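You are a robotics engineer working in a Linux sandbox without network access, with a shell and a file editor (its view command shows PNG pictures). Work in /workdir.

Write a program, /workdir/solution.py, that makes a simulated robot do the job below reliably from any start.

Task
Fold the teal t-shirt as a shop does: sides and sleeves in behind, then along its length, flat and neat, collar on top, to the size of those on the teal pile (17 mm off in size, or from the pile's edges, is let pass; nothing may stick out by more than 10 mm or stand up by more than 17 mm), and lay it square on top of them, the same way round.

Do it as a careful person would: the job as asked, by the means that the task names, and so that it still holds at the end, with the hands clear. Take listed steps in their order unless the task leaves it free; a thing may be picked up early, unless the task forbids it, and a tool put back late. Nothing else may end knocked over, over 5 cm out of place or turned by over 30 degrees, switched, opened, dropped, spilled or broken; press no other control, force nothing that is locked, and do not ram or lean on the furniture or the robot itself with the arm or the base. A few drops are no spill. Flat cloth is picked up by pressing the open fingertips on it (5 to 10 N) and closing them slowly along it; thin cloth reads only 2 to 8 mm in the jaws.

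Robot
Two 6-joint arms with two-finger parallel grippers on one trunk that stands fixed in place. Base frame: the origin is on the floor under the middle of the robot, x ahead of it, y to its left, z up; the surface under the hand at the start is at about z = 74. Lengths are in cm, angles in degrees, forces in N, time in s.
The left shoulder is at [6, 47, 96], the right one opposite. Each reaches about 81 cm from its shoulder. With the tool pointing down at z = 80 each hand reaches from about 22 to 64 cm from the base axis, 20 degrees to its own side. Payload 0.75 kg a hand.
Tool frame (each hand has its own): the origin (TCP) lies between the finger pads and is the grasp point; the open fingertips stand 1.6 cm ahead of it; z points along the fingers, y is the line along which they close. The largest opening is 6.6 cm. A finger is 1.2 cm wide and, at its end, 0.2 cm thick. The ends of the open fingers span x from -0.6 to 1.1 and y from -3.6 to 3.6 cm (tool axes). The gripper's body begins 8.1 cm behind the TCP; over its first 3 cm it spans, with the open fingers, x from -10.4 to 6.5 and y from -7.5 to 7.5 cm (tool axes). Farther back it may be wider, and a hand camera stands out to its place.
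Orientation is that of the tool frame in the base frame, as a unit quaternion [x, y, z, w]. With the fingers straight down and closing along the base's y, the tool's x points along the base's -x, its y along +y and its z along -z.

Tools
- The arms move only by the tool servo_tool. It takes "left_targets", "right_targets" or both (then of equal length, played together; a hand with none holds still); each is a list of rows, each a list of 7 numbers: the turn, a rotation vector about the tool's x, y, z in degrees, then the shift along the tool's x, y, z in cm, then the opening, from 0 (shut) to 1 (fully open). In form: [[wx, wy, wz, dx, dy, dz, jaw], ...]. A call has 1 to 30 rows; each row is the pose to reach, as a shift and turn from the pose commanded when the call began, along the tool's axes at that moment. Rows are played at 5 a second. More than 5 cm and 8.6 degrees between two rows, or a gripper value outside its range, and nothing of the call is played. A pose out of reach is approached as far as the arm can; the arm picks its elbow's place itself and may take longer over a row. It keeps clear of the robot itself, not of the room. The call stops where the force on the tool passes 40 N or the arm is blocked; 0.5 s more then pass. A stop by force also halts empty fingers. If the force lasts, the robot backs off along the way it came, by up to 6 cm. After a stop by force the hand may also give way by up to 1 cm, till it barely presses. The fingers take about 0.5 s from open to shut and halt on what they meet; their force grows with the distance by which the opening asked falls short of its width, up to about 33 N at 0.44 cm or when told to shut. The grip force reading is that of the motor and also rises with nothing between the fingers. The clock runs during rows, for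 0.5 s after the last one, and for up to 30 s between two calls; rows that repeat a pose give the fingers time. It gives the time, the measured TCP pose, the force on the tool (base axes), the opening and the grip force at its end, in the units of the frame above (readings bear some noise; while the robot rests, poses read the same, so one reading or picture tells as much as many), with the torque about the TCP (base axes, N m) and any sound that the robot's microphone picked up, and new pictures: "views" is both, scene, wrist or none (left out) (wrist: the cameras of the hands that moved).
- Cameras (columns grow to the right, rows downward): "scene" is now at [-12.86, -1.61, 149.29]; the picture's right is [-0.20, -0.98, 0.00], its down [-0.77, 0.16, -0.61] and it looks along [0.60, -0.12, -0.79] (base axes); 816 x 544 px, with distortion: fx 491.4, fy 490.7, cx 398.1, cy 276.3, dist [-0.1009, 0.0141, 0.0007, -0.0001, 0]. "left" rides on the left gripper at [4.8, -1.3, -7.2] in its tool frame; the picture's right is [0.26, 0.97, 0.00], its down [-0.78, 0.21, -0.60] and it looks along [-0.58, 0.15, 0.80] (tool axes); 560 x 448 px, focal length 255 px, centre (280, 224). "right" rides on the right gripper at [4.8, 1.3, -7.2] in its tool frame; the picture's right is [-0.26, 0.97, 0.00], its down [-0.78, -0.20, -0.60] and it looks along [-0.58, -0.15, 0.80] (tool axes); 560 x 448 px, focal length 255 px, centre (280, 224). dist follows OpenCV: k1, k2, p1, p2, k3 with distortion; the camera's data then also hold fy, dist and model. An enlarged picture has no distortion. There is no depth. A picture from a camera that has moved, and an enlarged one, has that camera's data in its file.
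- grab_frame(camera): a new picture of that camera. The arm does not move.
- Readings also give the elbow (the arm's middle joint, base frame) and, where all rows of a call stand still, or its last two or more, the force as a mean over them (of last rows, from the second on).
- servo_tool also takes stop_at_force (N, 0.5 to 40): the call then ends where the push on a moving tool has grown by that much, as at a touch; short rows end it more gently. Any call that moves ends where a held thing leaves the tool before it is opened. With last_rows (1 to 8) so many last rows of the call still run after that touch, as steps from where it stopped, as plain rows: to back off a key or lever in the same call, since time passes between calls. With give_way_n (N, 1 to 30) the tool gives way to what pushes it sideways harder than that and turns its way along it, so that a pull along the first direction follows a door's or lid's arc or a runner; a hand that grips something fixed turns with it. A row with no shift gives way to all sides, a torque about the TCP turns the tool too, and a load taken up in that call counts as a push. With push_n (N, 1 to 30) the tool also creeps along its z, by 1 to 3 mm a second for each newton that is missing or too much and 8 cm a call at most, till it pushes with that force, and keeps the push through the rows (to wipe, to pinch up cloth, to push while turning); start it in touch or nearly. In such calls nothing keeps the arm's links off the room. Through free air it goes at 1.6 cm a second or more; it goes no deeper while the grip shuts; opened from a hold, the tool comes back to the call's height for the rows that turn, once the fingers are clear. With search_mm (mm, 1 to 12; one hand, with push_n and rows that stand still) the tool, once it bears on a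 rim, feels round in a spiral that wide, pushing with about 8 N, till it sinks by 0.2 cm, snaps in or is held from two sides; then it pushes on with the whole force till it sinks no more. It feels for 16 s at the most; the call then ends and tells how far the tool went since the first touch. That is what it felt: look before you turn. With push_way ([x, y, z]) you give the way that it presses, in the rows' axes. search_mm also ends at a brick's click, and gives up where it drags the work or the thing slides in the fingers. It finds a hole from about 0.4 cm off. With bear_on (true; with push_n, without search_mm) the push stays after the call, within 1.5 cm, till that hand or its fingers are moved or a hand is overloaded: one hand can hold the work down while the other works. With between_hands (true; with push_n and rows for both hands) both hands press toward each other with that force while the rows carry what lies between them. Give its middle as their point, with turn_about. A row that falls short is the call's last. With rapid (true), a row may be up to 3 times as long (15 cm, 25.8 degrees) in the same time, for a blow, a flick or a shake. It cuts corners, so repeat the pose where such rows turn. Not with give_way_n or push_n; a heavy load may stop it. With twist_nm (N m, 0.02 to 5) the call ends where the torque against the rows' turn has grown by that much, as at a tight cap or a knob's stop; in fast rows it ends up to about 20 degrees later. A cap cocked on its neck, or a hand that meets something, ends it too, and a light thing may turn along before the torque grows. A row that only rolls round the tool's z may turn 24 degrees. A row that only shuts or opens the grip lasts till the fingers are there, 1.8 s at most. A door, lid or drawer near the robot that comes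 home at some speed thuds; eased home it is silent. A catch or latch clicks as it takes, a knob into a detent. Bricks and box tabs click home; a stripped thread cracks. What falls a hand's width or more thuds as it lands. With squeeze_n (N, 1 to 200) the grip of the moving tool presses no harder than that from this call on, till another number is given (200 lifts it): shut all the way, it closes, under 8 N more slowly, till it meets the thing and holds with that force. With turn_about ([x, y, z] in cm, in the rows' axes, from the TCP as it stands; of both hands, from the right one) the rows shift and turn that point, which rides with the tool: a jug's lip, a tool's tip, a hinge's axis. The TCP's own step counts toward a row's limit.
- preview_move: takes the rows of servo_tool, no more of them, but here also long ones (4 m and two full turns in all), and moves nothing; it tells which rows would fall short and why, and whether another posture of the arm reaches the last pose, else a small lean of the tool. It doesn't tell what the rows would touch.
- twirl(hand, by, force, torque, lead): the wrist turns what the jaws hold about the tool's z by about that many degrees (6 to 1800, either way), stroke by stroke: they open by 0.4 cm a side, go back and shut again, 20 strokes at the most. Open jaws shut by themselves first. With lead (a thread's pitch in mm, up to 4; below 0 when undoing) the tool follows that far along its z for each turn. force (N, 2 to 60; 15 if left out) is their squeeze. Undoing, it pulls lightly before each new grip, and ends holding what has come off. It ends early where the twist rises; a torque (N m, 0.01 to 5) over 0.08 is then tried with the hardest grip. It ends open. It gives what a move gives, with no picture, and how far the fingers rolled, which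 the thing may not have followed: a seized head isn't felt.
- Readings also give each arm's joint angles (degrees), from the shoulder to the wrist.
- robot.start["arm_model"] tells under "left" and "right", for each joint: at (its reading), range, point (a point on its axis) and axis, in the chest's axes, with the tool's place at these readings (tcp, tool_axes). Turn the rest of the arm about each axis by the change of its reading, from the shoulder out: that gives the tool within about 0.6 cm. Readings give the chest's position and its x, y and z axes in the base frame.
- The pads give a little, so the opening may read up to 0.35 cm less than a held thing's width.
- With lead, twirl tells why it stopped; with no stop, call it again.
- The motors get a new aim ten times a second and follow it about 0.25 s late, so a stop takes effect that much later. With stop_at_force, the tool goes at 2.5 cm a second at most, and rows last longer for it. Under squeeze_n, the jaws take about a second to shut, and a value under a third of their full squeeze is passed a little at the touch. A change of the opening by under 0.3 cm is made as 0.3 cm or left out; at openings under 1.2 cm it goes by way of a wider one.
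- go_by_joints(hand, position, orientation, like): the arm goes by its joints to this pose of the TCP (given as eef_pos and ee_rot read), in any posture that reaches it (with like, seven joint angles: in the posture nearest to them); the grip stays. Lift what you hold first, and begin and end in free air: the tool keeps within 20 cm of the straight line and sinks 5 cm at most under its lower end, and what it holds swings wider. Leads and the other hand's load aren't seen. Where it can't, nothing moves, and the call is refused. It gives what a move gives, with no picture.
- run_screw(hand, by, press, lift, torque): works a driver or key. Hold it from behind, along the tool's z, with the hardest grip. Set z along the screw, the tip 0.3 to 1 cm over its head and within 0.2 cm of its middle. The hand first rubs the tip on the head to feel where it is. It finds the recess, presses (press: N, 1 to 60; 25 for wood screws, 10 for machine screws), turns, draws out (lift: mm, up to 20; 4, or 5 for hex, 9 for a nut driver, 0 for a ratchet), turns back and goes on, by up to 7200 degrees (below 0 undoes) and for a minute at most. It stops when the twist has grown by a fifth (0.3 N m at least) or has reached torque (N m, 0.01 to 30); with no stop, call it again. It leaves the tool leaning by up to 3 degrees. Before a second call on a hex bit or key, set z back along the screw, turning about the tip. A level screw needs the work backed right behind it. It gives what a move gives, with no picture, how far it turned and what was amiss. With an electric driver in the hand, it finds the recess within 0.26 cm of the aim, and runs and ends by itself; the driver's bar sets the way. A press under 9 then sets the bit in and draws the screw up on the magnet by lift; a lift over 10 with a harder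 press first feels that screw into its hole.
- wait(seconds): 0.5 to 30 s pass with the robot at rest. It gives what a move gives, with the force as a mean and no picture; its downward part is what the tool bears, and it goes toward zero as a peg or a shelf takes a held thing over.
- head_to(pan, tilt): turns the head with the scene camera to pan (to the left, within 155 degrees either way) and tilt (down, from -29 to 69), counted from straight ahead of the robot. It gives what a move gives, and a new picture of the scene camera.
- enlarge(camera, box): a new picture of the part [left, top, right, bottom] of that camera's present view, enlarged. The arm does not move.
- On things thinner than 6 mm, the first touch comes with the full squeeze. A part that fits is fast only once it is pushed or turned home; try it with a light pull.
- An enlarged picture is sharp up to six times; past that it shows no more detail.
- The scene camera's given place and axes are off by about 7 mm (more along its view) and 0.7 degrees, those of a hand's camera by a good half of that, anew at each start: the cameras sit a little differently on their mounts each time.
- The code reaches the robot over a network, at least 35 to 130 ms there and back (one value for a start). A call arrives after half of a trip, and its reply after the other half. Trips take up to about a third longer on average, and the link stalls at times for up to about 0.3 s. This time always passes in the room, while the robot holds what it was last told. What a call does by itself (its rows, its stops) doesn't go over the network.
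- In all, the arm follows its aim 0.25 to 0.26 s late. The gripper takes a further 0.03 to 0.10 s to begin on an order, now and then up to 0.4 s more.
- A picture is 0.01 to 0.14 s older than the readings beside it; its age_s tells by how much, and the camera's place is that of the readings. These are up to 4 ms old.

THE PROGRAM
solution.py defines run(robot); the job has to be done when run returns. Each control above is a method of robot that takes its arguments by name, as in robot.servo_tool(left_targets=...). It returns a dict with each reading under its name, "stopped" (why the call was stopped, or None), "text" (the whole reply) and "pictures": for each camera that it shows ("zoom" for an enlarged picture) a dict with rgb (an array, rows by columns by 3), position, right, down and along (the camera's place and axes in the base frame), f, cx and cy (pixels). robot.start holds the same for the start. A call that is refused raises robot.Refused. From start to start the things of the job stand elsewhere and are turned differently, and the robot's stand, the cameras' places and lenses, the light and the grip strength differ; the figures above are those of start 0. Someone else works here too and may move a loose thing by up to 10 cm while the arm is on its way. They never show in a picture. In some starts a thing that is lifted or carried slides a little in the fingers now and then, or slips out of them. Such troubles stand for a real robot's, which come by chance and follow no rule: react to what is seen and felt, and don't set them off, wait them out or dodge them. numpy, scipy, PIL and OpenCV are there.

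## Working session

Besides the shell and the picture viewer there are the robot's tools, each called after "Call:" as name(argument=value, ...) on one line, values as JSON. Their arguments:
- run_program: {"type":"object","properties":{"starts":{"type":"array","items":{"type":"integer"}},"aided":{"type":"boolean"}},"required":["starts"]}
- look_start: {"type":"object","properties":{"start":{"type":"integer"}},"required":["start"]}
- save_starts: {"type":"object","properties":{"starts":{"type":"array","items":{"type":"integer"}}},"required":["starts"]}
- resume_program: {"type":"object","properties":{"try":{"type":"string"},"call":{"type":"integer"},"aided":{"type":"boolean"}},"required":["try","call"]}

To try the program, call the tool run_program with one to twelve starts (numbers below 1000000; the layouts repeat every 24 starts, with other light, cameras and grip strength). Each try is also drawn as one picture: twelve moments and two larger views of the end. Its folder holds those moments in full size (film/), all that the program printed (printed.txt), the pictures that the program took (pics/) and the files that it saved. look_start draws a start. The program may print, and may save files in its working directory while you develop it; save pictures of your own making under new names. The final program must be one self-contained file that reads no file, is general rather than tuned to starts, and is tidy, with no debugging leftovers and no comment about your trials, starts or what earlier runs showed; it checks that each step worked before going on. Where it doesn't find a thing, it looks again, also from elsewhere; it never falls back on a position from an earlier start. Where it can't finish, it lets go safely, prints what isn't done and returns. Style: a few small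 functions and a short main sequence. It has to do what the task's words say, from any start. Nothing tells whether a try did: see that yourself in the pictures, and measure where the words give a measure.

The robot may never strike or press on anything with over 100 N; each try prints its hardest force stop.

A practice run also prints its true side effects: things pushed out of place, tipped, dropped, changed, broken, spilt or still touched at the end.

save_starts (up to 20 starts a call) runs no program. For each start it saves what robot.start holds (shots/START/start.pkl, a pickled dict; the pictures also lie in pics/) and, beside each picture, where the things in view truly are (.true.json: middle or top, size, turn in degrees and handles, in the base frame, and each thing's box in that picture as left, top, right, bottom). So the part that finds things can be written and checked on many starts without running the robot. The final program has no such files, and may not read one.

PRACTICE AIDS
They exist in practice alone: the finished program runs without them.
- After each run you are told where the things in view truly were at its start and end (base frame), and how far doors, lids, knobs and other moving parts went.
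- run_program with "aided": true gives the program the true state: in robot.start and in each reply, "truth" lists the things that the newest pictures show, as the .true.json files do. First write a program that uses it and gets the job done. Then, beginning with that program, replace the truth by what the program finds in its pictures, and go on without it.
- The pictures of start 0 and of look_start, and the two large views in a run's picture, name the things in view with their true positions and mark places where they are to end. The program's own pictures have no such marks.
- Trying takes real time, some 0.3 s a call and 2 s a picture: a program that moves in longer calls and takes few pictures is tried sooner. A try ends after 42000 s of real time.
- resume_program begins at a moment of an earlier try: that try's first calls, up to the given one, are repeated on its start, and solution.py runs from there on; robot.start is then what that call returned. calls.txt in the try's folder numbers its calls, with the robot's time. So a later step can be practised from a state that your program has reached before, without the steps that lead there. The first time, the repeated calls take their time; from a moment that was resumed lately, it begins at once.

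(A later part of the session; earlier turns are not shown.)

```bash
cd /workdir && cat dev/fake.py dev/ik.py dev/dry6.py dev/drye.py dev/gridview.py dev/mont.py; ls runs; ls runs/026*; cat runs/026*/log.txt | cut -c1-230 | head -150
```

```text
import pickle,numpy as np,cv2,ik
from scipy.spatial.transform import Rotation as Ro
SH={'left':np.array([6,47,96.]),'right':np.array([6,-47,96.])}
class Fake:
    class Refused(Exception): pass
    def __init__(s,n=0):
        s.start=pickle.load(open(f'/workdir/shots/{n}/start.pkl','rb')); s.r=dict(s.start); s.r['text']=''; s.r['stopped']=None
    box=None; top=6.3
    prev={'left':None,'right':None}
    def go_by_joints(s,hand,position,orientation):
        s.r=dict(s.r); s.r[hand+'_eef_pos']=position; s.r[hand+'_ee_rot']=orientation; return s.r
    def check(s,k):
        n=len(k.get('left_targets') or k.get('right_targets')); worst={}
        for i in range(n):
            B={}
            for h in SH:
                p=np.array(s.r[h+'_eef_pos']); R=Ro.from_quat(s.r[h+'_ee_rot']); w=k[h+'_targets'][i] if h+'_targets' in k else [0]*7
                q=p+R.apply(w[3:6]); Q=(R*Ro.from_rotvec(w[:3],degrees=True)).as_matrix(); old=s.prev[h]; j,e,wr=ik.joints(h,q,Q,old); s.prev[h]=j; P,r=B[h]=ik.arm(h,q,Q,e,wr)
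                pl=(np.hypot(np.maximum(P[:,0]-19.3,0),np.maximum(P[:,2]-80,0))-r).min(); tb=(P[:,2]-r).min()-74
                if pl<2.3: worst[h+' PLATE']=min(round(pl,1),worst.get(h+' PLATE',9))
                if s.box is not None:
                    l=np.abs(s.box.local(P[:,:2]))-[9.5,11.5]; c=(np.sqrt((np.maximum(l,0)**2).sum(1)+np.maximum(P[:,2]-74-s.top,0)**2)-r)[r>1.3].min()
                    if c<2.5: worst[h+' PILE']=min(round(c,1),worst.get(h+' PILE',9))
                if tb<1: worst[h+' TABLE']=round(tb,1)
                if abs(j[0])>172 or abs(j[2])>172 or not -103<j[1]<124: worst[h+' JOINT']=j.round()
                if old is not None and np.abs(j-old).max()>45: worst[h+' JUMP']=(j-old).round()
            g=(np.linalg.norm(B['left'][0][:,None]-B['right'][0],axis=2)-B['left'][1][:,None]-B['right'][1]).min()
            if g<1: worst['GAP']=min(round(g,1),worst.get('GAP',9))
        return ' '.join(f'!!{a} {b}' for a,b in worst.items())
    def servo_tool(s,**k):
        r=dict(s.r); n=0; r['text']=s.check(k)
        for h in SH:
            rows=k.get(h+'_targets')
            if rows is None: continue
            assert 1<=len(rows)<=30 and n in (0,len(rows)); n=len(rows)
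            p=np.array(r[h+'_eef_pos']); R=Ro.from_quat(r[h+'_ee_rot']); lp,lR=p,R
            for w in rows:
                q=p+R.apply(w[3:6]); Q=R*Ro.from_rotvec(w[:3],degrees=True); m=3 if k.get('rapid') else 1
                assert np.linalg.norm(q-lp)<=5*m,('step',np.linalg.norm(q-lp)); assert np.degrees((lR.inv()*Q).magnitude())<=8.6*m,'turn'
                assert np.linalg.norm(q-20*Q.as_matrix()[:,2]-SH[h])<58.7,'reach'; assert 0<=w[6]<=1
                lp,lR=q,Q
            r[h+'_eef_pos']=list(lp); r[h+'_ee_rot']=list(lR.as_quat()); r[h+'_opening']=max(.3,6.6*w[6])
        r['time']+=n*.2+.5; s.r=r; return r
    def head_to(s,**k): return s.r
    def grab_frame(s,**k): return s.r
    def wait(s,**k): return s.r
    def enlarge(s,camera,box): return dict(s.r,pictures={'zoom':s.start['pictures'][camera]})
import numpy as np
from scipy.spatial.transform import Rotation as Ro
SH={'left':np.array([6,47,96.]),'right':np.array([6,-47,96.])}
L1,L2=30.6,30.05
def joints(h,tcp,R,prev=None):
    """returns j5,j6,j7 (deg), elbow, wrist; sign convention as for the right arm"""
    w=tcp-20*R[:,2]; d=w-SH[h]; b=np.arctan2(d[1],d[0]); r=np.hypot(d[0],d[1]); D=min(np.linalg.norm(d),L1+L2-1e-3)
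    a=np.arctan2(d[2],r)+np.arccos((D*D+L1*L1-L2*L2)/(2*D*L1)); o=np.array([np.cos(b),np.sin(b),0])
    e=SH[h]+L1*(np.cos(a)*o+[0,0,np.sin(a)]); f=(w-e)/np.linalg.norm(w-e); y=np.array([-np.sin(b),np.cos(b),0]); x=np.cross(y,f)
    M=np.array([x,y,f])@R
    j5,j6,j7=Ro.from_matrix(M).as_euler('ZYZ',degrees=True)
    c=[np.array([j5,j6,j7]),np.array([j5+180,-j6,j7+180])]
    if prev is None: return c[0] if abs(j5)<=90 else (c[1]+180)%360-180,e,w
    c=[prev+(v-prev+180)%360-180 for v in c]
    return min(c,key=lambda v:np.abs(v-prev).sum()),e,w
def body(tcp,R):
    """sample points (with radii) of a hand"""
    P=[(0,y,-9.3,1.6) for y in np.linspace(-6,6,7)]+[(x,0,-11,2.4) for x in (-8,-6,-4)]+[(4.9,0,-8,1.7)]+[(0,0,z,3) for z in (-12,-15,-18,-20)]+[(0,0,z,1.2) for z in (-6,-3)]
    P=np.array(P,float); return tcp+P[:,:3]@R.T,P[:,3]
def arm(h,tcp,R,e,w):
    p,r=body(tcp,R); t=np.linspace(0,1,8)[:,None]
    return np.vstack([p,e+(w-e)*t]),np.append(r,[3]*8)
import sys,os,numpy as np,pickle,json
n=sys.argv[1]; os.makedirs(f'/workdir/tmp/dry_start{n}',exist_ok=True); os.chdir(f'/workdir/tmp/dry_start{n}'); sys.path[:0]=['/workdir','/workdir/dev']
import solution,core,fake
from core import *
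core.find_fingertips=lambda p,t: core.project(p,t)
def ld(k): return pickle.load(open(f'/workdir/runs/010_start29/{k}.pkl','rb'))[0]
def poly(sh,F): return F(along(sh,.1)[0])
one=np.vstack([HALF,[(-9.3,-43.5),(-9.3,-2.1)],HALF[3:0:-1]*[-1,1]])
def look(tag,h=0):
    y=solution.J.y0; F=Frame((45,y+41),81); G=Frame((40,y+41.5),88); yf=max(-5,solution.J.pile[:,1].max()+4); G2=Frame((39.3,yf+23),88)
    O={'cigar':ld('03_cigar'),'held':ld('04_held'),'diag':ld('05_diag'),'flip':poly(SHAPE,F),'oneside':poly(one,G),'strip':poly(folded_shape(43.5),G),'drawn':poly(folded_shape(23),G2),'half':poly(folded_shape(23),G2),'turned':poly(folded_shape(23),Frame((54,max(3,solution.J.pile[:,1].max()+13.5)),0))}
    solution.log('==',tag); return np.zeros((740,1360,3),'u1'),O[tag]
solution.look=look; solution.neckline=lambda v,F:.05
r=fake.Fake(int(n)%24)
import glob
ts=[t for v in json.load(open(glob.glob(f'/workdir/shots/{int(n)%24}/pics/*scene.true.json')[0])).values() if isinstance(v,list) for t in v] if glob.glob(f'/workdir/shots/{int(n)%24}/pics/*scene.true.json') else []
r.start['truth']=r.r['truth']=[t for t in ts if 'folded' in t['name']]
t=max(r.start['truth'],key=lambda t:t['centre'][2]); h=t['yaw']+90; PP=Frame(t['centre'][:2]+11.45*way(h),h)
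solution.split_heap_and_pile=lambda m:(poly(folded_shape(20),Frame((55,15),0)),poly(folded_shape(23),PP))
for h in SHOULDER: r.r[h+'_ft_force']=[0,0,7]
solution.run(r); L=open('log.txt').read().split('\n'); import re
k=[i for i,l in enumerate(L) if sys.argv[2] in l][0]
print('\n'.join(re.sub(r' e\[.*?\]| F\[.*?\]| g\d+','',l)[:150] for l in L[k:] if 'dump' not in l and 'edge' not in l))
import sys,os,numpy as np,pickle,json,re
os.makedirs('/workdir/tmp/dry_start54',exist_ok=True); os.chdir('/workdir/tmp/dry_start54'); sys.path[:0]=['/workdir','/workdir/dev']
import core,fake,importlib
from core import *
E=importlib.import_module(sys.argv[1])
r=fake.Fake(6)
for h in SHOULDER:
    R=tool(bearing(h,PARK[h])/2); r.r[h+'_eef_pos']=list(np.array(PARK[h])-TIP*R[:,2]); r.r[h+'_ee_rot']=list(Rotation.from_matrix(R).as_quat()); r.r[h+'_ft_force']=[0,0,7]
r.start=r.r
strip=pickle.load(open('/workdir/runs/015_start54/11_strip.pkl','rb'))[0]; half=pickle.load(open('/workdir/runs/015_start54/14_half.pkl','rb'))[0]
def look(tag,h=0):
    E.log('==',tag); F=Frame((43.18,41.62),82.4)
    return None,{'strip':strip,'slid':Frame((38.2,50.5),90)(F.local(strip)),'shifted':Frame((39,6),88)(F.local(strip)),'drawn':Frame((41,16),88)(F.local(strip)),'half':Frame((41,16),88)(along(FOLDED*1.04)[0])}.get(tag,half)
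E.whole=lambda t,n:(None,Frame((39.2,33 if t=='mid' else 25.4),90)(Frame((43.18,41.62),82.4).local(strip))); E.look=look; import b6; b6.look=look
E.find_pile=core.find_pile=lambda eye,g,h=0:(g,g(along(FOLDED)[0]+[0,11]))
core.Eye.from_above=lambda s,**k:np.zeros((740,1360,3),'u1'); E.close_up=lambda *a:0; E.truth=lambda r:None
def hook(name):
    f=getattr(E,name)
    def g(*a): r.box=a[-1]; r.top=4.5 if 'hem' in name else 6.3; f(*a); r.box=None
    setattr(E,name,g)
for n in('hem_on_pile','collar_over'): hook(n)
try: E.run(r)
except AttributeError as e: print(e)
print('\n'.join(re.sub(r' e\[.*?\]| [FT]\[.*?\]| g\d+','',l)[:190] for l in open('log.txt').read().split('\n') if 'dump' not in l and 'edge -' not in l and 'edge 1' not in l))
import sys,cv2,numpy as np,pickle
sys.path.insert(0,'/workdir/dev')
from core import *
def gridview(f,x=(22,72),y=(-10,52),z=1.5,marks=True):
    im=cv2.imread(f) if isinstance(f,str) else f.copy()
    a=to_map((x[1],y[1])).astype(int); b=to_map((x[0],y[0])).astype(int)
    im=cv2.resize(im[a[1]:b[1],a[0]:b[0]],None,fx=z,fy=z,interpolation=cv2.INTER_CUBIC)
    P=lambda xy: tuple(np.int32(np.round((to_map(xy)-a)*z)).tolist())
    for X in range(int(np.ceil(x[0]/5)*5),x[1]+1,5):
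        cv2.putText(im,str(X),(2,P((X,0))[1]+4),0,.4,(0,0,0),1)
        for Y in range(int(np.ceil(y[0]/5)*5),y[1]+1,5): cv2.circle(im,P((X,Y)),1,(0,0,255),-1)
    for Y in range(int(np.ceil(y[0]/5)*5),y[1]+1,5): cv2.putText(im,str(Y),(P((0,Y))[0]-8,12),0,.4,(0,0,0),1)
    if isinstance(f,str):
        cv2.putText(im,f.split('runs/')[-1][:-4],(25,28),0,.45,(0,0,255),1)
        if marks:
            try:
                for t in pickle.load(open(f[:-3]+'pkl','rb')):
                    if isinstance(t,dict) and 'own_corners' in t:
                        for i,c in enumerate(t['own_corners']+[t['neck']]):
                            cv2.circle(im,P(c[:2]),3,(255,0,255),-1); cv2.putText(im,'0123n'[i],P(c[:2]),0,.5,(255,0,255),1)
            except Exception as e: pass
    return im
def sheet(ims,cols,out='/workdir/tmp/a.jpg'):
    ims=list(ims)
    while len(ims)%cols: ims.append(ims[0]*0)
    cv2.imwrite(out,np.vstack([np.hstack(ims[i:i+cols]) for i in range(0,len(ims),cols)]),[1,88])
import sys,cv2,numpy as np,glob
def mont(files,cols,w,out='/workdir/tmp/a.jpg',crop=None):
    ims=[]
    for f in files:
        im=cv2.imread(f) if isinstance(f,str) else f
        if crop: im=im[crop[1]:crop[3],crop[0]:crop[2]]
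        h=int(w*.72); s=min(w/im.shape[1],h/im.shape[0]); im=cv2.resize(im,None,fx=s,fy=s,interpolation=cv2.INTER_AREA)
        c=np.zeros((h,w,3),'u1'); c[:im.shape[0],:im.shape[1]]=im[:h,:w]
        if isinstance(f,str): cv2.putText(c,f.split('runs/')[-1].replace('pics/','').replace('start','s')[:-4],(3,14),0,.45,(0,0,255),1)
        ims.append(c)
    while len(ims)%cols: ims.append(ims[0]*0)
    cv2.imwrite(out,np.vstack([np.hstack(ims[i:i+cols]) for i in range(0,len(ims),cols)]),[1,88])
if __name__=='__main__':
    mont(sys.argv[3:],int(sys.argv[1]),int(sys.argv[2]))
002_start1
004_start0
005_start0
005_start24
005_start48
005_start72
006_start0
006_start1
006_start10
006_start11
006_start16
006_start17
006_start2
006_start3
006_start4
006_start5
006_start7
006_start8
007_start0
007_start1
007_start10
007_start11
007_start2
007_start3
007_start4
007_start5
007_start6
007_start7
007_start8
007_start9
008_start3
009_start4
010_start24
010_start25
010_start26
010_start27
010_start28
010_start29
010_start30
010_start31
010_start32
010_start33
010_start34
010_start35
011_start0
012_start0
013_start36
013_start37
013_start38
013_start39
013_start40
013_start41
013_start42
013_start43
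013_start44
013_start45
013_start46
013_start47
014_start0
015_start50
015_start51
015_start52
015_start53
015_start54
015_start55
015_start56
015_start57
015_start58
015_start59
015_start60
015_start61
016_start0
017_start0
018_start54
019_start54
020_start54
021_start54
022_start54
023_start54
024_start54
025_start54
026_start54
01_strip.pkl
01_strip.png
02_slid.pkl
02_slid.png
03_z_slid.pkl
03_z_slid.png
04_z_pile.pkl
04_z_pile.png
05_mid.pkl
05_mid.png
06_drawn.pkl
06_drawn.png
07_z_drawn.pkl
07_z_drawn.png
08_laid.pkl
08_laid.png
09_z_laid.pkl
09_z_laid.png
10_end.pkl
10_end.png
11_z_end.pkl
11_z_end.png
calls.txt
film
film.png
log.txt
pics
printed.txt
solution.py
  t=173.9 | l [24. 64. 38.] e[-0.1 -0.  -0.2] lean0 F[0 0 0] T[-0.15  0.07 -0.01] o6.60 g0 | r [ 24. -64.  38.] e[-0.1  0.  -0.3] lean0 F[-1  1  0] T[0.08 0.11 0.01] o6.60 g0
[11] PILE MOVED [ 1.69 -0.51]
[11] dump 01_strip
[11] strip area 787 top_z 76.9
[11] edge -1 [-9.2 -9.3 -9.4 -9.6 -9.9 -9.9 -9.8 -9.6 -9.4 -9.4 -9.3 -9.2 -9.2]
[11] edge 1 [ 8.   8.3  8.4  8.5  9.1  9.5  9.6  9.9  9.9 10.3 10.5 10.4 11.6]
[11] edge -1 [ -8.5  -8.7  -8.9  -9.3  -9.7  -9.7  -9.8  -9.7  -9.7  -9.9  -9.8  -9.9 -10. ]
[11] edge 1 [ 8.8  9.   8.9  8.9  9.3  9.6  9.6  9.7  9.6  9.9  9.9  9.7 10.7]
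[11] box [43.23 41.6 ] 82.29233858331423 42.82664575619476 19.05627170061385 [20.79 43.5 ]
  t=178.1 | l [42.7 38.   8.3] e[0.1 0.1 0.3] lean0 F[1 0 2] T[0.04 0.08 0.  ] o3.30 g0 | r [38.2  4.1  8.8] e[-0.1 -0.4 -0.8] lean30 F[-3 -5  0] T[-0.09  0.07  0.02] o3.30 g0
  t=179.4 | l [42.7 38.   2.1] e[-0.  -0.1  0.1] lean0 F[1 0 3] T[0.01 0.17 0.03] o3.30 g0 | r [38.2  4.1  2.6] e[ 0.1 -0.1 -0.4] lean30 F[2 1 2] T[-0.06  0.1   0.03] o3.30 g0
  t=180.4 | l [42.8 38.1 -0.1] e[-0.1 -0.2  0.2] lean0 F[-1  0 10] T[0.11 0.26 0.03] o3.31 g0 | r [38.   4.2  0.6] e[ 0.2 -0.2  0.4] lean30 F[1 0 7] T[-0.11  0.05  0.06] o3.29 g0
  t=182.3 | l [38.6 47.7 -0.1] e[ 0.7 -0.3  0.3] lean0 F[ 6 -4 16] T[0.07 0.44 0.02] o3.28 g0 | r [38.4 13.3  0.6] e[ 0.4 -0.   0.5] lean31 F[ -5 -10  10] T[ 0.06 -0.02 -0.03] o3.30 g0
  t=183.6 | l [38.7 47.1  6.9] e[-0.9  0.1 -1.4] lean0 F[-1  0 -4] T[-0.01 -0.17  0.04] o3.30 g0 | r [38.6 12.9  7.6] e[-0.7 -1.  -4.5] lean31 F[ 0  0 -3] T[ 0.08 -0.05 -0.07] o3.30 g0
  t=186.9 | l [24. 64. 38.] e[ 0.1 -0.3 -0.8] lean0 F[-1 -1 -3] T[ 0.13 -0.11  0.01] o6.60 g0 | r [ 24. -64.  38.] e[-0.1  0.5 -0.8] lean0 F[-4  1 -4] T[-0.03 -0.12  0.02] o6.60 g0
[124] dump 02_slid
[124] slid area 791 top_z 76.9
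[124] edge -1 [-8.5 -8.7 -9.  -9.4 -9.7 -9.8 -9.8 -9.8 -9.7 -9.8 -9.8 -9.9]
[124] edge 1 [9.1 9.2 9.1 9.  9.3 9.5 9.5 9.6 9.5 9.8 9.8 9.6]
[124] edge -1 [-8.6 -8.7 -9.  -9.4 -9.7 -9.7 -9.7 -9.7 -9.6 -9.6 -9.7 -9.8 -9.8]
[124] edge 1 [ 9.   9.2  9.1  9.   9.3  9.5  9.5  9.6  9.6  9.9  9.9  9.7 10.7]
[124] box [39.43 50.54] 88.25623130188262 43.11633955968654 19.01379463549916 [20.6  43.54]
[126] dump 03_z_slid
[127] pile [ 56.81 -19.6 ] 12.94262409210205
  t=190.9 | r [58.2 -6.2  7.6] e[-1.3 -0.5 -0.9] lean28 F[-7 -6  0] T[-0.04  0.08 -0.04] o5.60 g0
  t=194.1 | r [ 62.5 -31.8   1.6] e[-0.   1.4 -0.2] lean13 F[6 6 8] T[-0.19 -0.27  0.06] o5.60 g0
  t=195.0 | r [ 63.9 -29.8   1.6] e[-0.4 -0.4 -0.3] lean13 F[-6 -3  7] T[-0.27  0.01 -0.16] o5.60 g0
  t=197.6 | r [ 24. -64.  38.] e[-0.   0.3 -0.9] lean0 F[ 1 -2 -3] T[-0.07 -0.1   0.  ] o6.60 g0
[156] expect [ 53.27 -37.25] -35.65737590789795 [270.   18.    0.   -2.7]
[158] pile [ 55.85 -38.3 ] -27.33234405517579
  t=200.2 | r [ 66.9 -48.9   7.6] e[-0.9 -0.1 -0.9] lean11 F[-10   1   0] T[ 0.02  0.13 -0.01] o5.60 g0
  t=204.4 | r [ 39.6 -30.5   1.6] e[ 0.4 -0.5 -0.5] lean22 F[ 5 -4  5] T[ 0.09 -0.15 -0.08] o5.62 g1
  t=205.2 | r [ 39.6 -33.    1.6] e[-0.6  0.2 -0.9] lean22 F[ 4  2 -3] T[-0.04 -0.07 -0.06] o5.60 g0
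  t=207.3 | r [ 24. -64.  38.] e[-0.   0.3 -0.2] lean0 F[-2  2 -3] T[-0.05 -0.09 -0.01] o6.60 g0
[190] expect [ 43.79 -18.72] -89.43234405517579 [180.   23.    0.   -2.7]
[193] pile [ 44.55 -18.1 ] -89.99999999999999
[195] pile [ 44.34 -18.01] -88.26429939270018
  t=210.3 | r [ 57.1 -14.8   7.6] e[-0.6 -0.1 -0.9] lean12 F[-9 -5  0] T[-0.11  0.06 -0.02] o5.60 g0
  t=212.6 | r [ 49.2 -13.    1.6] e[-0.  -0.2 -0.6] lean13 F[-2 -2  1] T[ 0.05 -0.13 -0.03] o5.60 g0
  t=213.4 | r [ 51.7 -12.5   1.6] e[-0.8 -0.3 -1.3] lean9 F[1 1 5] T[-0.26  0.12 -0.1 ] o5.60 g1
  t=215.9 | r [ 24. -64.  38.] e[ 0.4  0.6 -0.6] lean0 F[-2  2 -4] T[ 0.   -0.11 -0.04] o6.60 g0
[218] expect [ 40.3  -17.92] -77.46429939270018 [270.     4.     0.15   2.7 ]
[221] pile [ 39.71 -18.42] -81.38435363769531
  t=219.3 | r [ 38.  -33.5   7.6] e[ 0.3 -0.3  0.6] lean22 F[2 0 2] T[-0.01  0.1   0.06] o5.60 g0
  t=222.0 | r [ 35.9 -20.8   1.6] e[ 0.1 -0.5  0.1] lean22 F[-4 -8 12] T[-0.02 -0.29 -0.11] o5.60 g0
  t=222.8 | r [ 35.7 -23.3   1.6] e[-0.3  0.1 -0.6] lean22 F[ 2  2 -2] T[-0.01 -0.11 -0.03] o5.60 g0
  t=225.6 | r [ 24. -64.  38.] e[ 0.1  0.2 -0.7] lean0 F[-2  2 -4] T[ 0.   -0.09  0.04] o6.60 g0
[246] expect [40.69 -9.37] -93.9843536376953 [180.     9.     0.15  -1.4 ]
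[248] pile [40.05 -9.35] -90.0
[250] dump 04_z_pile
[250] []
  t=229.6 | l [47.   9.7  8.6] e[-0.   0.6 -1.1] lean16 F[-1  2  2] T[ 0.04  0.11 -0.07] o4.80 g0 | r [29.9 10.3  8.6] e[ 0.1 -0.4 -0.7] lean16 F[-2 -3  1] T[-0.11  0.   -0.01] o4.80 g0
  t=230.9 | l [47.   9.7  2.4] e[ 0.1  0.3 -0.4] lean16 F[ 1 -1  1] T[ 0.12  0.09 -0.06] o4.80 g0 | r [29.9 10.3  2.4] e[-0.  -0.1 -0.3] lean16 F[1 2 3] T[-0.12  0.07  0.  ] o4.80 g0
  t=231.9 | l [46.9  9.5  0.5] e[-0.1  0.4 -0.3] lean16 F[-2  2  4] T[ 0.09  0.19 -0.09] o4.80 g0 | r [29.9 10.5  0.3] e[ 0.  -0.1  0.5] lean16 F[-3 -8 10] T[-0.18 -0.21 -0.03] o4.78 g0
  t=232.7 | l [46.9  9.5  0.1] e[0.  0.3 0.1] lean16 F[-2  2  7] T[ 0.12  0.29 -0.03] o4.81 g0
  t=234.2 | l [44.3  9.4  0.1] e[0.6 0.1 0. ] lean16 F[ 8 -4  9] T[ 0.1   0.11 -0.02] o0.45 g6 | r [32.9 10.2  0.3] e[-0.7  0.3  0.5] lean16 F[-5 -5 10] T[-0.11  0.03  0.04] o0.47 g8
  t=235.7 | l [44.6  9.8  3. ] e[-0.7  0.7 -2.6] lean16 F[ 1 -2 -3] T[-0.11 -0.1   0.04] o0.20 g33 | r [32.3 10.2  3. ] e[-0.3 -0.4 -2.2] lean16 F[4 9 1] T[ 0.13 -0.07 -0.05] o0.44 g7
[479] held at {'left': array([  5.63, -39.88]), 'right': array([ -6.2, -40.9])} {'left': np.float64(9.086756040229162), 'right': np.float64(8.614536985180575)} {'left': np.float64(-40.516339559686536), 'right': np.float64(-40.5163
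  t=238.4 | l [46.8 -5.3  8.7] e[-0.2  0.5 -1. ] lean28 F[-8  8  0] T[ 0.14  0.07 -0.07] o0.20 g32 | r [33.7 -5.3  8.7] e[-0.5 -0.6 -2. ] lean18 F[ 2  5 -2] T[-0.04  0.01  0.01] o0.42 g7
[636] dump 05_mid
[636] mid (83.1, [[46.2, -7.5, 80.3], [37.7, -7.4, 79.2], [42.4, 22.0, 74.6], [36.8, 22.7, 76.2]], [39.3, 33.5, 74.3])
[636] tail -0.24999923706054616 19.6 -0.5989169508700349 43.750000381469725
  t=240.4 | l [ 46.8 -14.3   5.8] e[ 0.1  0.4 -0.8] lean47 F[-4  6  4] T[ 0.12  0.09 -0.1 ] o0.20 g32 | r [ 33.7 -14.2   5.8] e[-0.4 -0.1 -0.9] lean18 F[2 6 1] T[-0.04  0.09  0.  ] o0.42 g7
  t=241.2 | l [ 46.8 -14.7   6.6] e[ 0.1  0.5 -1.4] lean48 F[-2  6  4] T[ 0.14  0.13 -0.07] o0.20 g33 | r [ 34.1 -14.1   6.7] e[-0.8 -0.7 -1.7] lean18 F[-1  0 -2] T[ 0.11 -0.06 -0.06] o0.42 g7
  t=243.7 | l [ 49.8 -14.7  13.6] e[-0.6  0.5 -4.4] lean55 F[ 3 -5 -3] T[-0.05 -0.14  0.07] o2.99 g0 | r [ 31.1 -14.1  13.7] e[-0.5 -0.7 -1.7] lean18 F[ 0  0 -3] T[ 0.05 -0.03 -0.01] o3.02 g0
  t=247.0 | l [24. 64. 38.] e[-0.1 -0.5 -0.5] lean0 F[-2 -2 -4] T[ 0.02 -0.14 -0.01] o6.59 g0 | r [ 24. -64.  38.] e[ 0.1  0.2 -0.4] lean0 F[-3  2 -3] T[-0.04 -0.07  0.01] o6.60 g0
[921] dump 06_drawn
[921] drawn (80.8, [[45.5, -16.1, 79.0], [38.0, -15.8, 79.1], [42.0, 13.4, 74.6], [36.3, 13.9, 76.2]], [38.6, 24.9, 74.3])
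[923] dump 07_z_drawn
[923] collar 0.3336608217831905 [-1.1   0.38] -0.017871127720937352 1.0
[923] v 6.75
  t=251.2 | l [48.  19.2  8.8] e[-0.1  0.3 -0.5] lean16 F[-4  2  0] T[ 0.04  0.11 -0.06] o4.78 g0 | r [29.9 19.7  9.2] e[ 0.2 -0.5 -1.1] lean36 F[ -4 -10   0] T[ 0.08 -0.11 -0.01] o4.80 g0
  t=252.5 | l [48.  19.2  2.6] e[ 0.1  0.1 -0.1] lean16 F[2 0 2] T[ 0.08  0.09 -0.06] o4.78 g0 | r [29.9 19.7  3. ] e[ 0.2 -0.5 -0.7] lean36 F[1 0 2] T[-0.14  0.03  0.01] o4.80 g0
  t=253.6 | l [47.9 19.1  0.5] e[-0.1  0.2  0. ] lean16 F[ 2 -1  2] T[ 0.05  0.14 -0.06] o4.78 g0 | r [29.7 20.2  1. ] e[ 0.3 -0.4  0.2] lean37 F[ -3 -10   9] T[-0.11 -0.11 -0.05] o4.80 g0
  t=254.4 | l [47.9 19.1 -0.1] e[-0.1  0.1  0.2] lean16 F[-2  1  8] T[ 0.13  0.32 -0.1 ] o4.80 g0
  t=255.9 | l [45.4 19.  -0.1] e[0.6 0.1 0.2] lean16 F[ 8 -2 10] T[ 0.08  0.1  -0.01] o0.49 g8 | r [32.9 19.4  1. ] e[-0.4  0.1  0.3] lean39 F[0 1 5] T[-0.09  0.12  0.  ] o0.36 g18
  t=256.9 | l [45.6 19.2  3.2] e[-0.6  0.4 -2.2] lean16 F[ 4 -3 -3] T[-0.03 -0.13  0.04] o0.47 g7 | r [32.3 19.2  3.2] e[-0.1 -0.4 -2. ] lean39 F[3 7 2] T[ 0.13 -0.08 -0.01] o0.34 g33
[1154] held at {'left': array([ 6.07, -6.34]), 'right': array([-6.77, -7.18])} {'left': np.float64(9.35689731774958), 'right': np.float64(9.35689731774958)} {'left': np.float64(-6.75), 'right': np.float64(-6.75)}
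  t=261.4 | l [47.1  1.  19. ] e[-0.2  0.4 -3.4] lean26 F[ 6 -6  0] T[ 0.06  0.13 -0.04] o0.45 g6 | r [33.  1. 19.] e[-0.2 -0.1 -2.8] lean33 F[ 3  9 -1] T[0.01 0.04 0.08] o0.33 g33
  t=264.5 | l [ 47.1 -14.2   6.6] e[-0.2  0.5 -1. ] lean45 F[-7  8  3] T[ 0.11  0.09 -0.03] o0.45 g7 | r [ 33.  -14.2   6.6] e[-0.2 -0.  -0.1] lean41 F[0 2 2] T[-0.05  0.01  0.02] o0.33 g34
  t=265.3 | l [ 47.3 -14.7   7.6] e[-0.2  0.4 -1.5] lean47 F[ 3 -2  1] T[ 0.14  0.08 -0.06] o0.45 g6 | r [ 33.2 -14.2   6.7] e[-0.3 -0.1 -0.3] lean41 F[-2 -2  1] T[0.1  0.03 0.07] o0.33 g33
  t=267.4 | l [ 50.3 -14.7  14.6] e[-0.4  0.6 -4.5] lean55 F[-1  1 -3] T[-0.1  -0.06  0.03] o2.95 g0 | r [ 30.2 -14.2  13.7] e[ 0.  -0.9 -2.1] lean41 F[-1 -1 -3] T[ 0.09 -0.05  0.07] o2.92 g0
  t=270.4 | l [24. 64. 38.] e[-0.2  0.1 -0.6] lean0 F[-2 -2 -4] T[ 0.08 -0.14 -0.02] o6.60 g0 | r [ 24. -64.  38.] e[-0.4  0.3 -0.4] lean0 F[-2  2 -4] T[-0.05 -0.05 -0.06] o6.60 g0
[1701] dump 08_laid
[1701] laid (82.3, [[9.9, -10.4], [8.2, 9.7], [-8.9, 6.7], [-9.4, -11.4]], array([-0.65,  6.75]), [[-5.4, 6.9], [2.5, 6.2], [4.1, -4.4], [-6.4, -4.0]])
[1704] dump 09_z_laid
[1704] []
  t=274.0 | l [40.  15.6  7. ] e[-0.8 -0.4 -0.2] lean10 F[1 0 2] T[ 0.05  0.06 -0.02] o6.60 g0
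  t=276.8 | l [24. 64. 38.] e[ 0.3 -0.1 -0.5] lean0 F[-2 -2 -5] T[ 0.06 -0.13  0.  ] o6.60 g0
[1718] pile [41.4  -9.31] -89.26073789596558
  t=280.6 | r [38.6  5.4  7.6] e[-0.3 -0.6 -0.9] lean14 F[-4 -9  1] T[ 0.06 -0.02  0.01] o5.60 g0
  t=284.8 | r [ 39.  -27.6   1.6] e[-0.6 -0.2 -1.3] lean22 F[ 2  4 -3] T[-0.09  0.04 -0.03] o5.60 g0
  t=285.6 | r [ 36.8 -26.5   1.6] e[-0.4 -0.6 -1.3] lean22 F[ 3  2 -4] T[0.11 0.03 0.03] o5.60 g0
  t=289.2 | r [ 24. -64.  38.] e[-0.   0.3 -0.4] lean0 F[-2  2 -4] T[-0.07 -0.09 -0.03] o6.60 g0
[1969] expect [ 50.58 -30.68] -27.160737895965575 [ 0.   23.    0.15  2.7 ]
[1971] pile [ 50.59 -29.53] -23.498558044433587
  t=292.2 | r [ 48.1 -42.4   7.6] e[0.2 0.3 0.1] lean22 F[1 0 2] T[-0.03  0.1   0.  ] o5.60 g0
  t=295.9 | r [ 59.8 -19.2   1.6] e[-0.3 -0.7 -0.9] lean22 F[-10  -3   1] T[ 0.01 -0.09 -0.02] o5.60 g0
  t=296.7 | r [ 60.8 -21.4   1.6] e[-0.6 -0.1 -0.9] lean22 F[-10  -2   1] T[ 0.07 -0.06 -0.03] o5.60 g0
  t=299.9 | r [ 24. -64.  38.] e[ 0.1  0.2 -0.4] lean0 F[-3  2 -3] T[-0.04 -0.14  0.01] o6.60 g0
[2151] expect [ 53.03 -11.5 ] 25.101441955566415 [90.   18.    0.15  2.7 ]
[2153] pile [ 52.87 -13.79] 26.565048217773438
  t=303.5 | r [49.1 -1.3  7.6] e[-0.3 -1.1 -1.4] lean23 F[-5 -8  1] T[-0.1   0.04 -0.02] o5.60 g0
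  t=305.8 | r [ 54.8 -10.3   1.6] e[-1.1  1.  -0.9] lean21 F[-4  6  7] T[ 0.    0.22 -0.07] o5.60 g0
  t=307.1 | r [54.1 -7.9  1.6] e[-0.1 -1.  -0.7] lean21 F[-7 -7  7] T[-0.23  0.28  0.05] o5.56 g2
  t=310.4 | r [ 24. -64.  38.] e[-0.3  0.3 -0.5] lean0 F[-2  2 -4] T[-0.05 -0.05  0.02] o6.57 g0
[2471] expect [ 55.45 -20.3 ] 16.76504821777344 [270.    7.    0.   -1.4]
[2473] pile [ 56.   -20.24] 23.355499267578125
  t=313.9 | r [ 47.5 -10.    7.6] e[ 0.1 -0.4 -0.9] lean22 F[-7 -8  0] T[ 0.07 -0.03  0.07] o5.56 g0
  t=316.4 | r [ 52.9 -21.6   1.6] e[-1.3  1.4 -1.4] lean22 F[ 2 10  2] T[-0.04 -0.07  0.07] o5.56 g0
  t=317.2 | r [ 51.4 -19.6   1.6] e[-0.2 -0.6 -1.4] lean22 F[4 3 0] T[ 0.13 -0.06  0.07] o5.56 g0
  t=320.6 | r [ 24. -64.  38.] e[ 0.4  0.  -0.8] lean0 F[-2  1 -3] T[-0.09 -0.08  0.  ] o6.57 g0
[2701] expect [ 61.63 -27.39] 35.955499267578126 [270.     9.    -0.15   1.4 ]
[2703] pile [ 62.29 -26.42] 42.07501983642578
  t=323.3 | r [ 54.8 -15.9   7.6] e[-0.5 -0.3 -0.8] lean22 F[-3 -2  1] T[-0.03  0.1  -0.03] o5.56 g0
  t=326.0 | r [ 58.3 -20.4   1.6] e[-0.5  0.2 -0.9] lean22 F[0 2 1] T[-0.06  0.11 -0.07] o5.56 g0
  t=326.8 | r [ 56.6 -18.6   1.6] e[ 0.4 -1.  -1.1] lean22 F[11  2  5] T[ 0.2  -0.2  -0.12] o5.58 g1
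  t=329.4 | r [ 24. -64.  38.] e[ 0.2  0.1 -0.4] lean0 F[-2  3 -4] T[-0.08 -0.04  0.01] o6.59 g0
[2871] expect [ 63.8 -28.7] 42.07501983642578 [270.     2.7    0.15   0.  ]
[2873] pile [ 64.5  -29.31] 41.29536819458008
  t=332.1 | r [ 71.8 -39.9   7.6] e[-0.6 -0.8 -1.2] lean27 F[-10  -1   0] T[-0.02  0.08  0.04] o5.59 g0
  t=335.3 | r [ 57.3 -18.1   1.6] e[ 0.1 -0.6 -0.7] lean21 F[3 0 5] T[ 0.16 -0.2  -0.12] o5.59 g0
  t=336.2 | r [ 58.9 -20.    1.6] e[-0.5 -0.2 -1. ] lean21 F[-6 -2  1] T[0.02 0.11 0.04] o5.59 g0
  t=338.7 | r [ 24. -64.  38.] e[ 0.5  0.1 -0.6] lean0 F[-1 -1 -3] T[-0.01 -0.16 -0.03] o6.59 g0
[2976] expect [51.92 -9.75] 41.29536819458008 [90.   23.    0.15  0.  ]
[2978] pile [53.23 -8.74] 34.186126708984375
  t=342.4 | r [49.1  3.9  7.6] e[-0.3 -0.6 -1.1] lean29 F[-6 -8  1] T[-0.06  0.06  0.  ] o5.59 g0
  t=345.7 | r [ 58.2 -11.9   1.6] e[-0.3  0.2 -0.6] lean22 F[3 5 4] T[0.1  0.06 0.02] o5.58 g0
  t=346.5 | r [57.6 -9.5  1.6] e[ 0.1 -1.  -0.5] lean23 F[ -7 -10   5] T[-0.22  0.1   0.  ] o5.59 g0
  t=349.7 | r [ 24. -64.  38.] e[-0.1  0.3 -0.5] lean0 F[-2  3 -4] T[-0.06 -0.06 -0.01] o6.60 g0
[3088] expect [ 57.1  -22.36] 14.586126708984377 [270.    14.     0.15  -1.4 ]
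[3090] pile [ 59.9  -23.24] 25.08355903625488
  t=353.4 | r [ 51.9 -12.9   7.6] e[-0.4 -0.2 -0.8] lean21 F[-7 -7  0] T[ 0.05 -0.06  0.  ] o5.60 g0
  t=355.9 | r [ 53.2 -19.1   1.6] e[-1.1  1.1 -1.4] lean22 F[ 5 11  4] T[-0.09  0.02  0.02] o5.62 g0
  t=356.7 | r [ 51.9 -16.9   1.6] e[-0.4 -0.4 -1. ] lean22 F[-6 -5  2] T[ 0.03 -0.07  0.09] o5.60 g0
  t=359.9 | r [ 24. -64.  38.] e[-0.   0.2 -1.1] lean0 F[ 0  1 -3] T[-0.08 -0.12 -0.01] o6.60 g0
[3167] expect [ 60.84 -25.8 ] 32.37355903625488 [270.     2.7    0.15   2.7 ]
[3169] pile [ 61.51 -25.74] 35.604549407958984
  t=362.4 | r [ 66.6 -37.8   7.6] e[-0.9 -0.3 -0.8] lean20 F[-8 -2  1] T[-0.01  0.13  0.02] o5.60 g0
  t=364.9 | r [ 55.8 -28.2   1.6] e[-0.2 -0.4 -1.4] lean22 F[ 8 -1  4] T[ 0.04 -0.13  0.05] o5.62 g1
  t=365.7 | r [ 56.3 -30.6   1.6] e[-0.8  1.3 -1.4] lean22 F[5 5 3] T[ 0.05 -0.25  0.08] o5.60 g0
  t=367.9 | r [ 24. -64.  38.] e[ 0.4  0.3 -1.2] lean0 F[ 0  0 -3] T[-0.01 -0.1   0.02] o6.60 g0
[3229] expect [ 56.69 -18.02] 11.304549407958984 [90.    9.   -0.15 -2.7 ]
[3231] pile [ 57.93 -17.81] 12.264778137207028
[3232] dump 10_end
[3232] end (82.3, [[-10.9, -11.7], [9.1, -10.5], [7.1, 9.6], [-8.8, 8.9]], array([-2.61,  7.81]), [[-6.6, 6.5], [2.3, 6.0], [3.4, -4.6], [-7.5, -3.9]])
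[3234] dump 11_z_end
[3234] []
```

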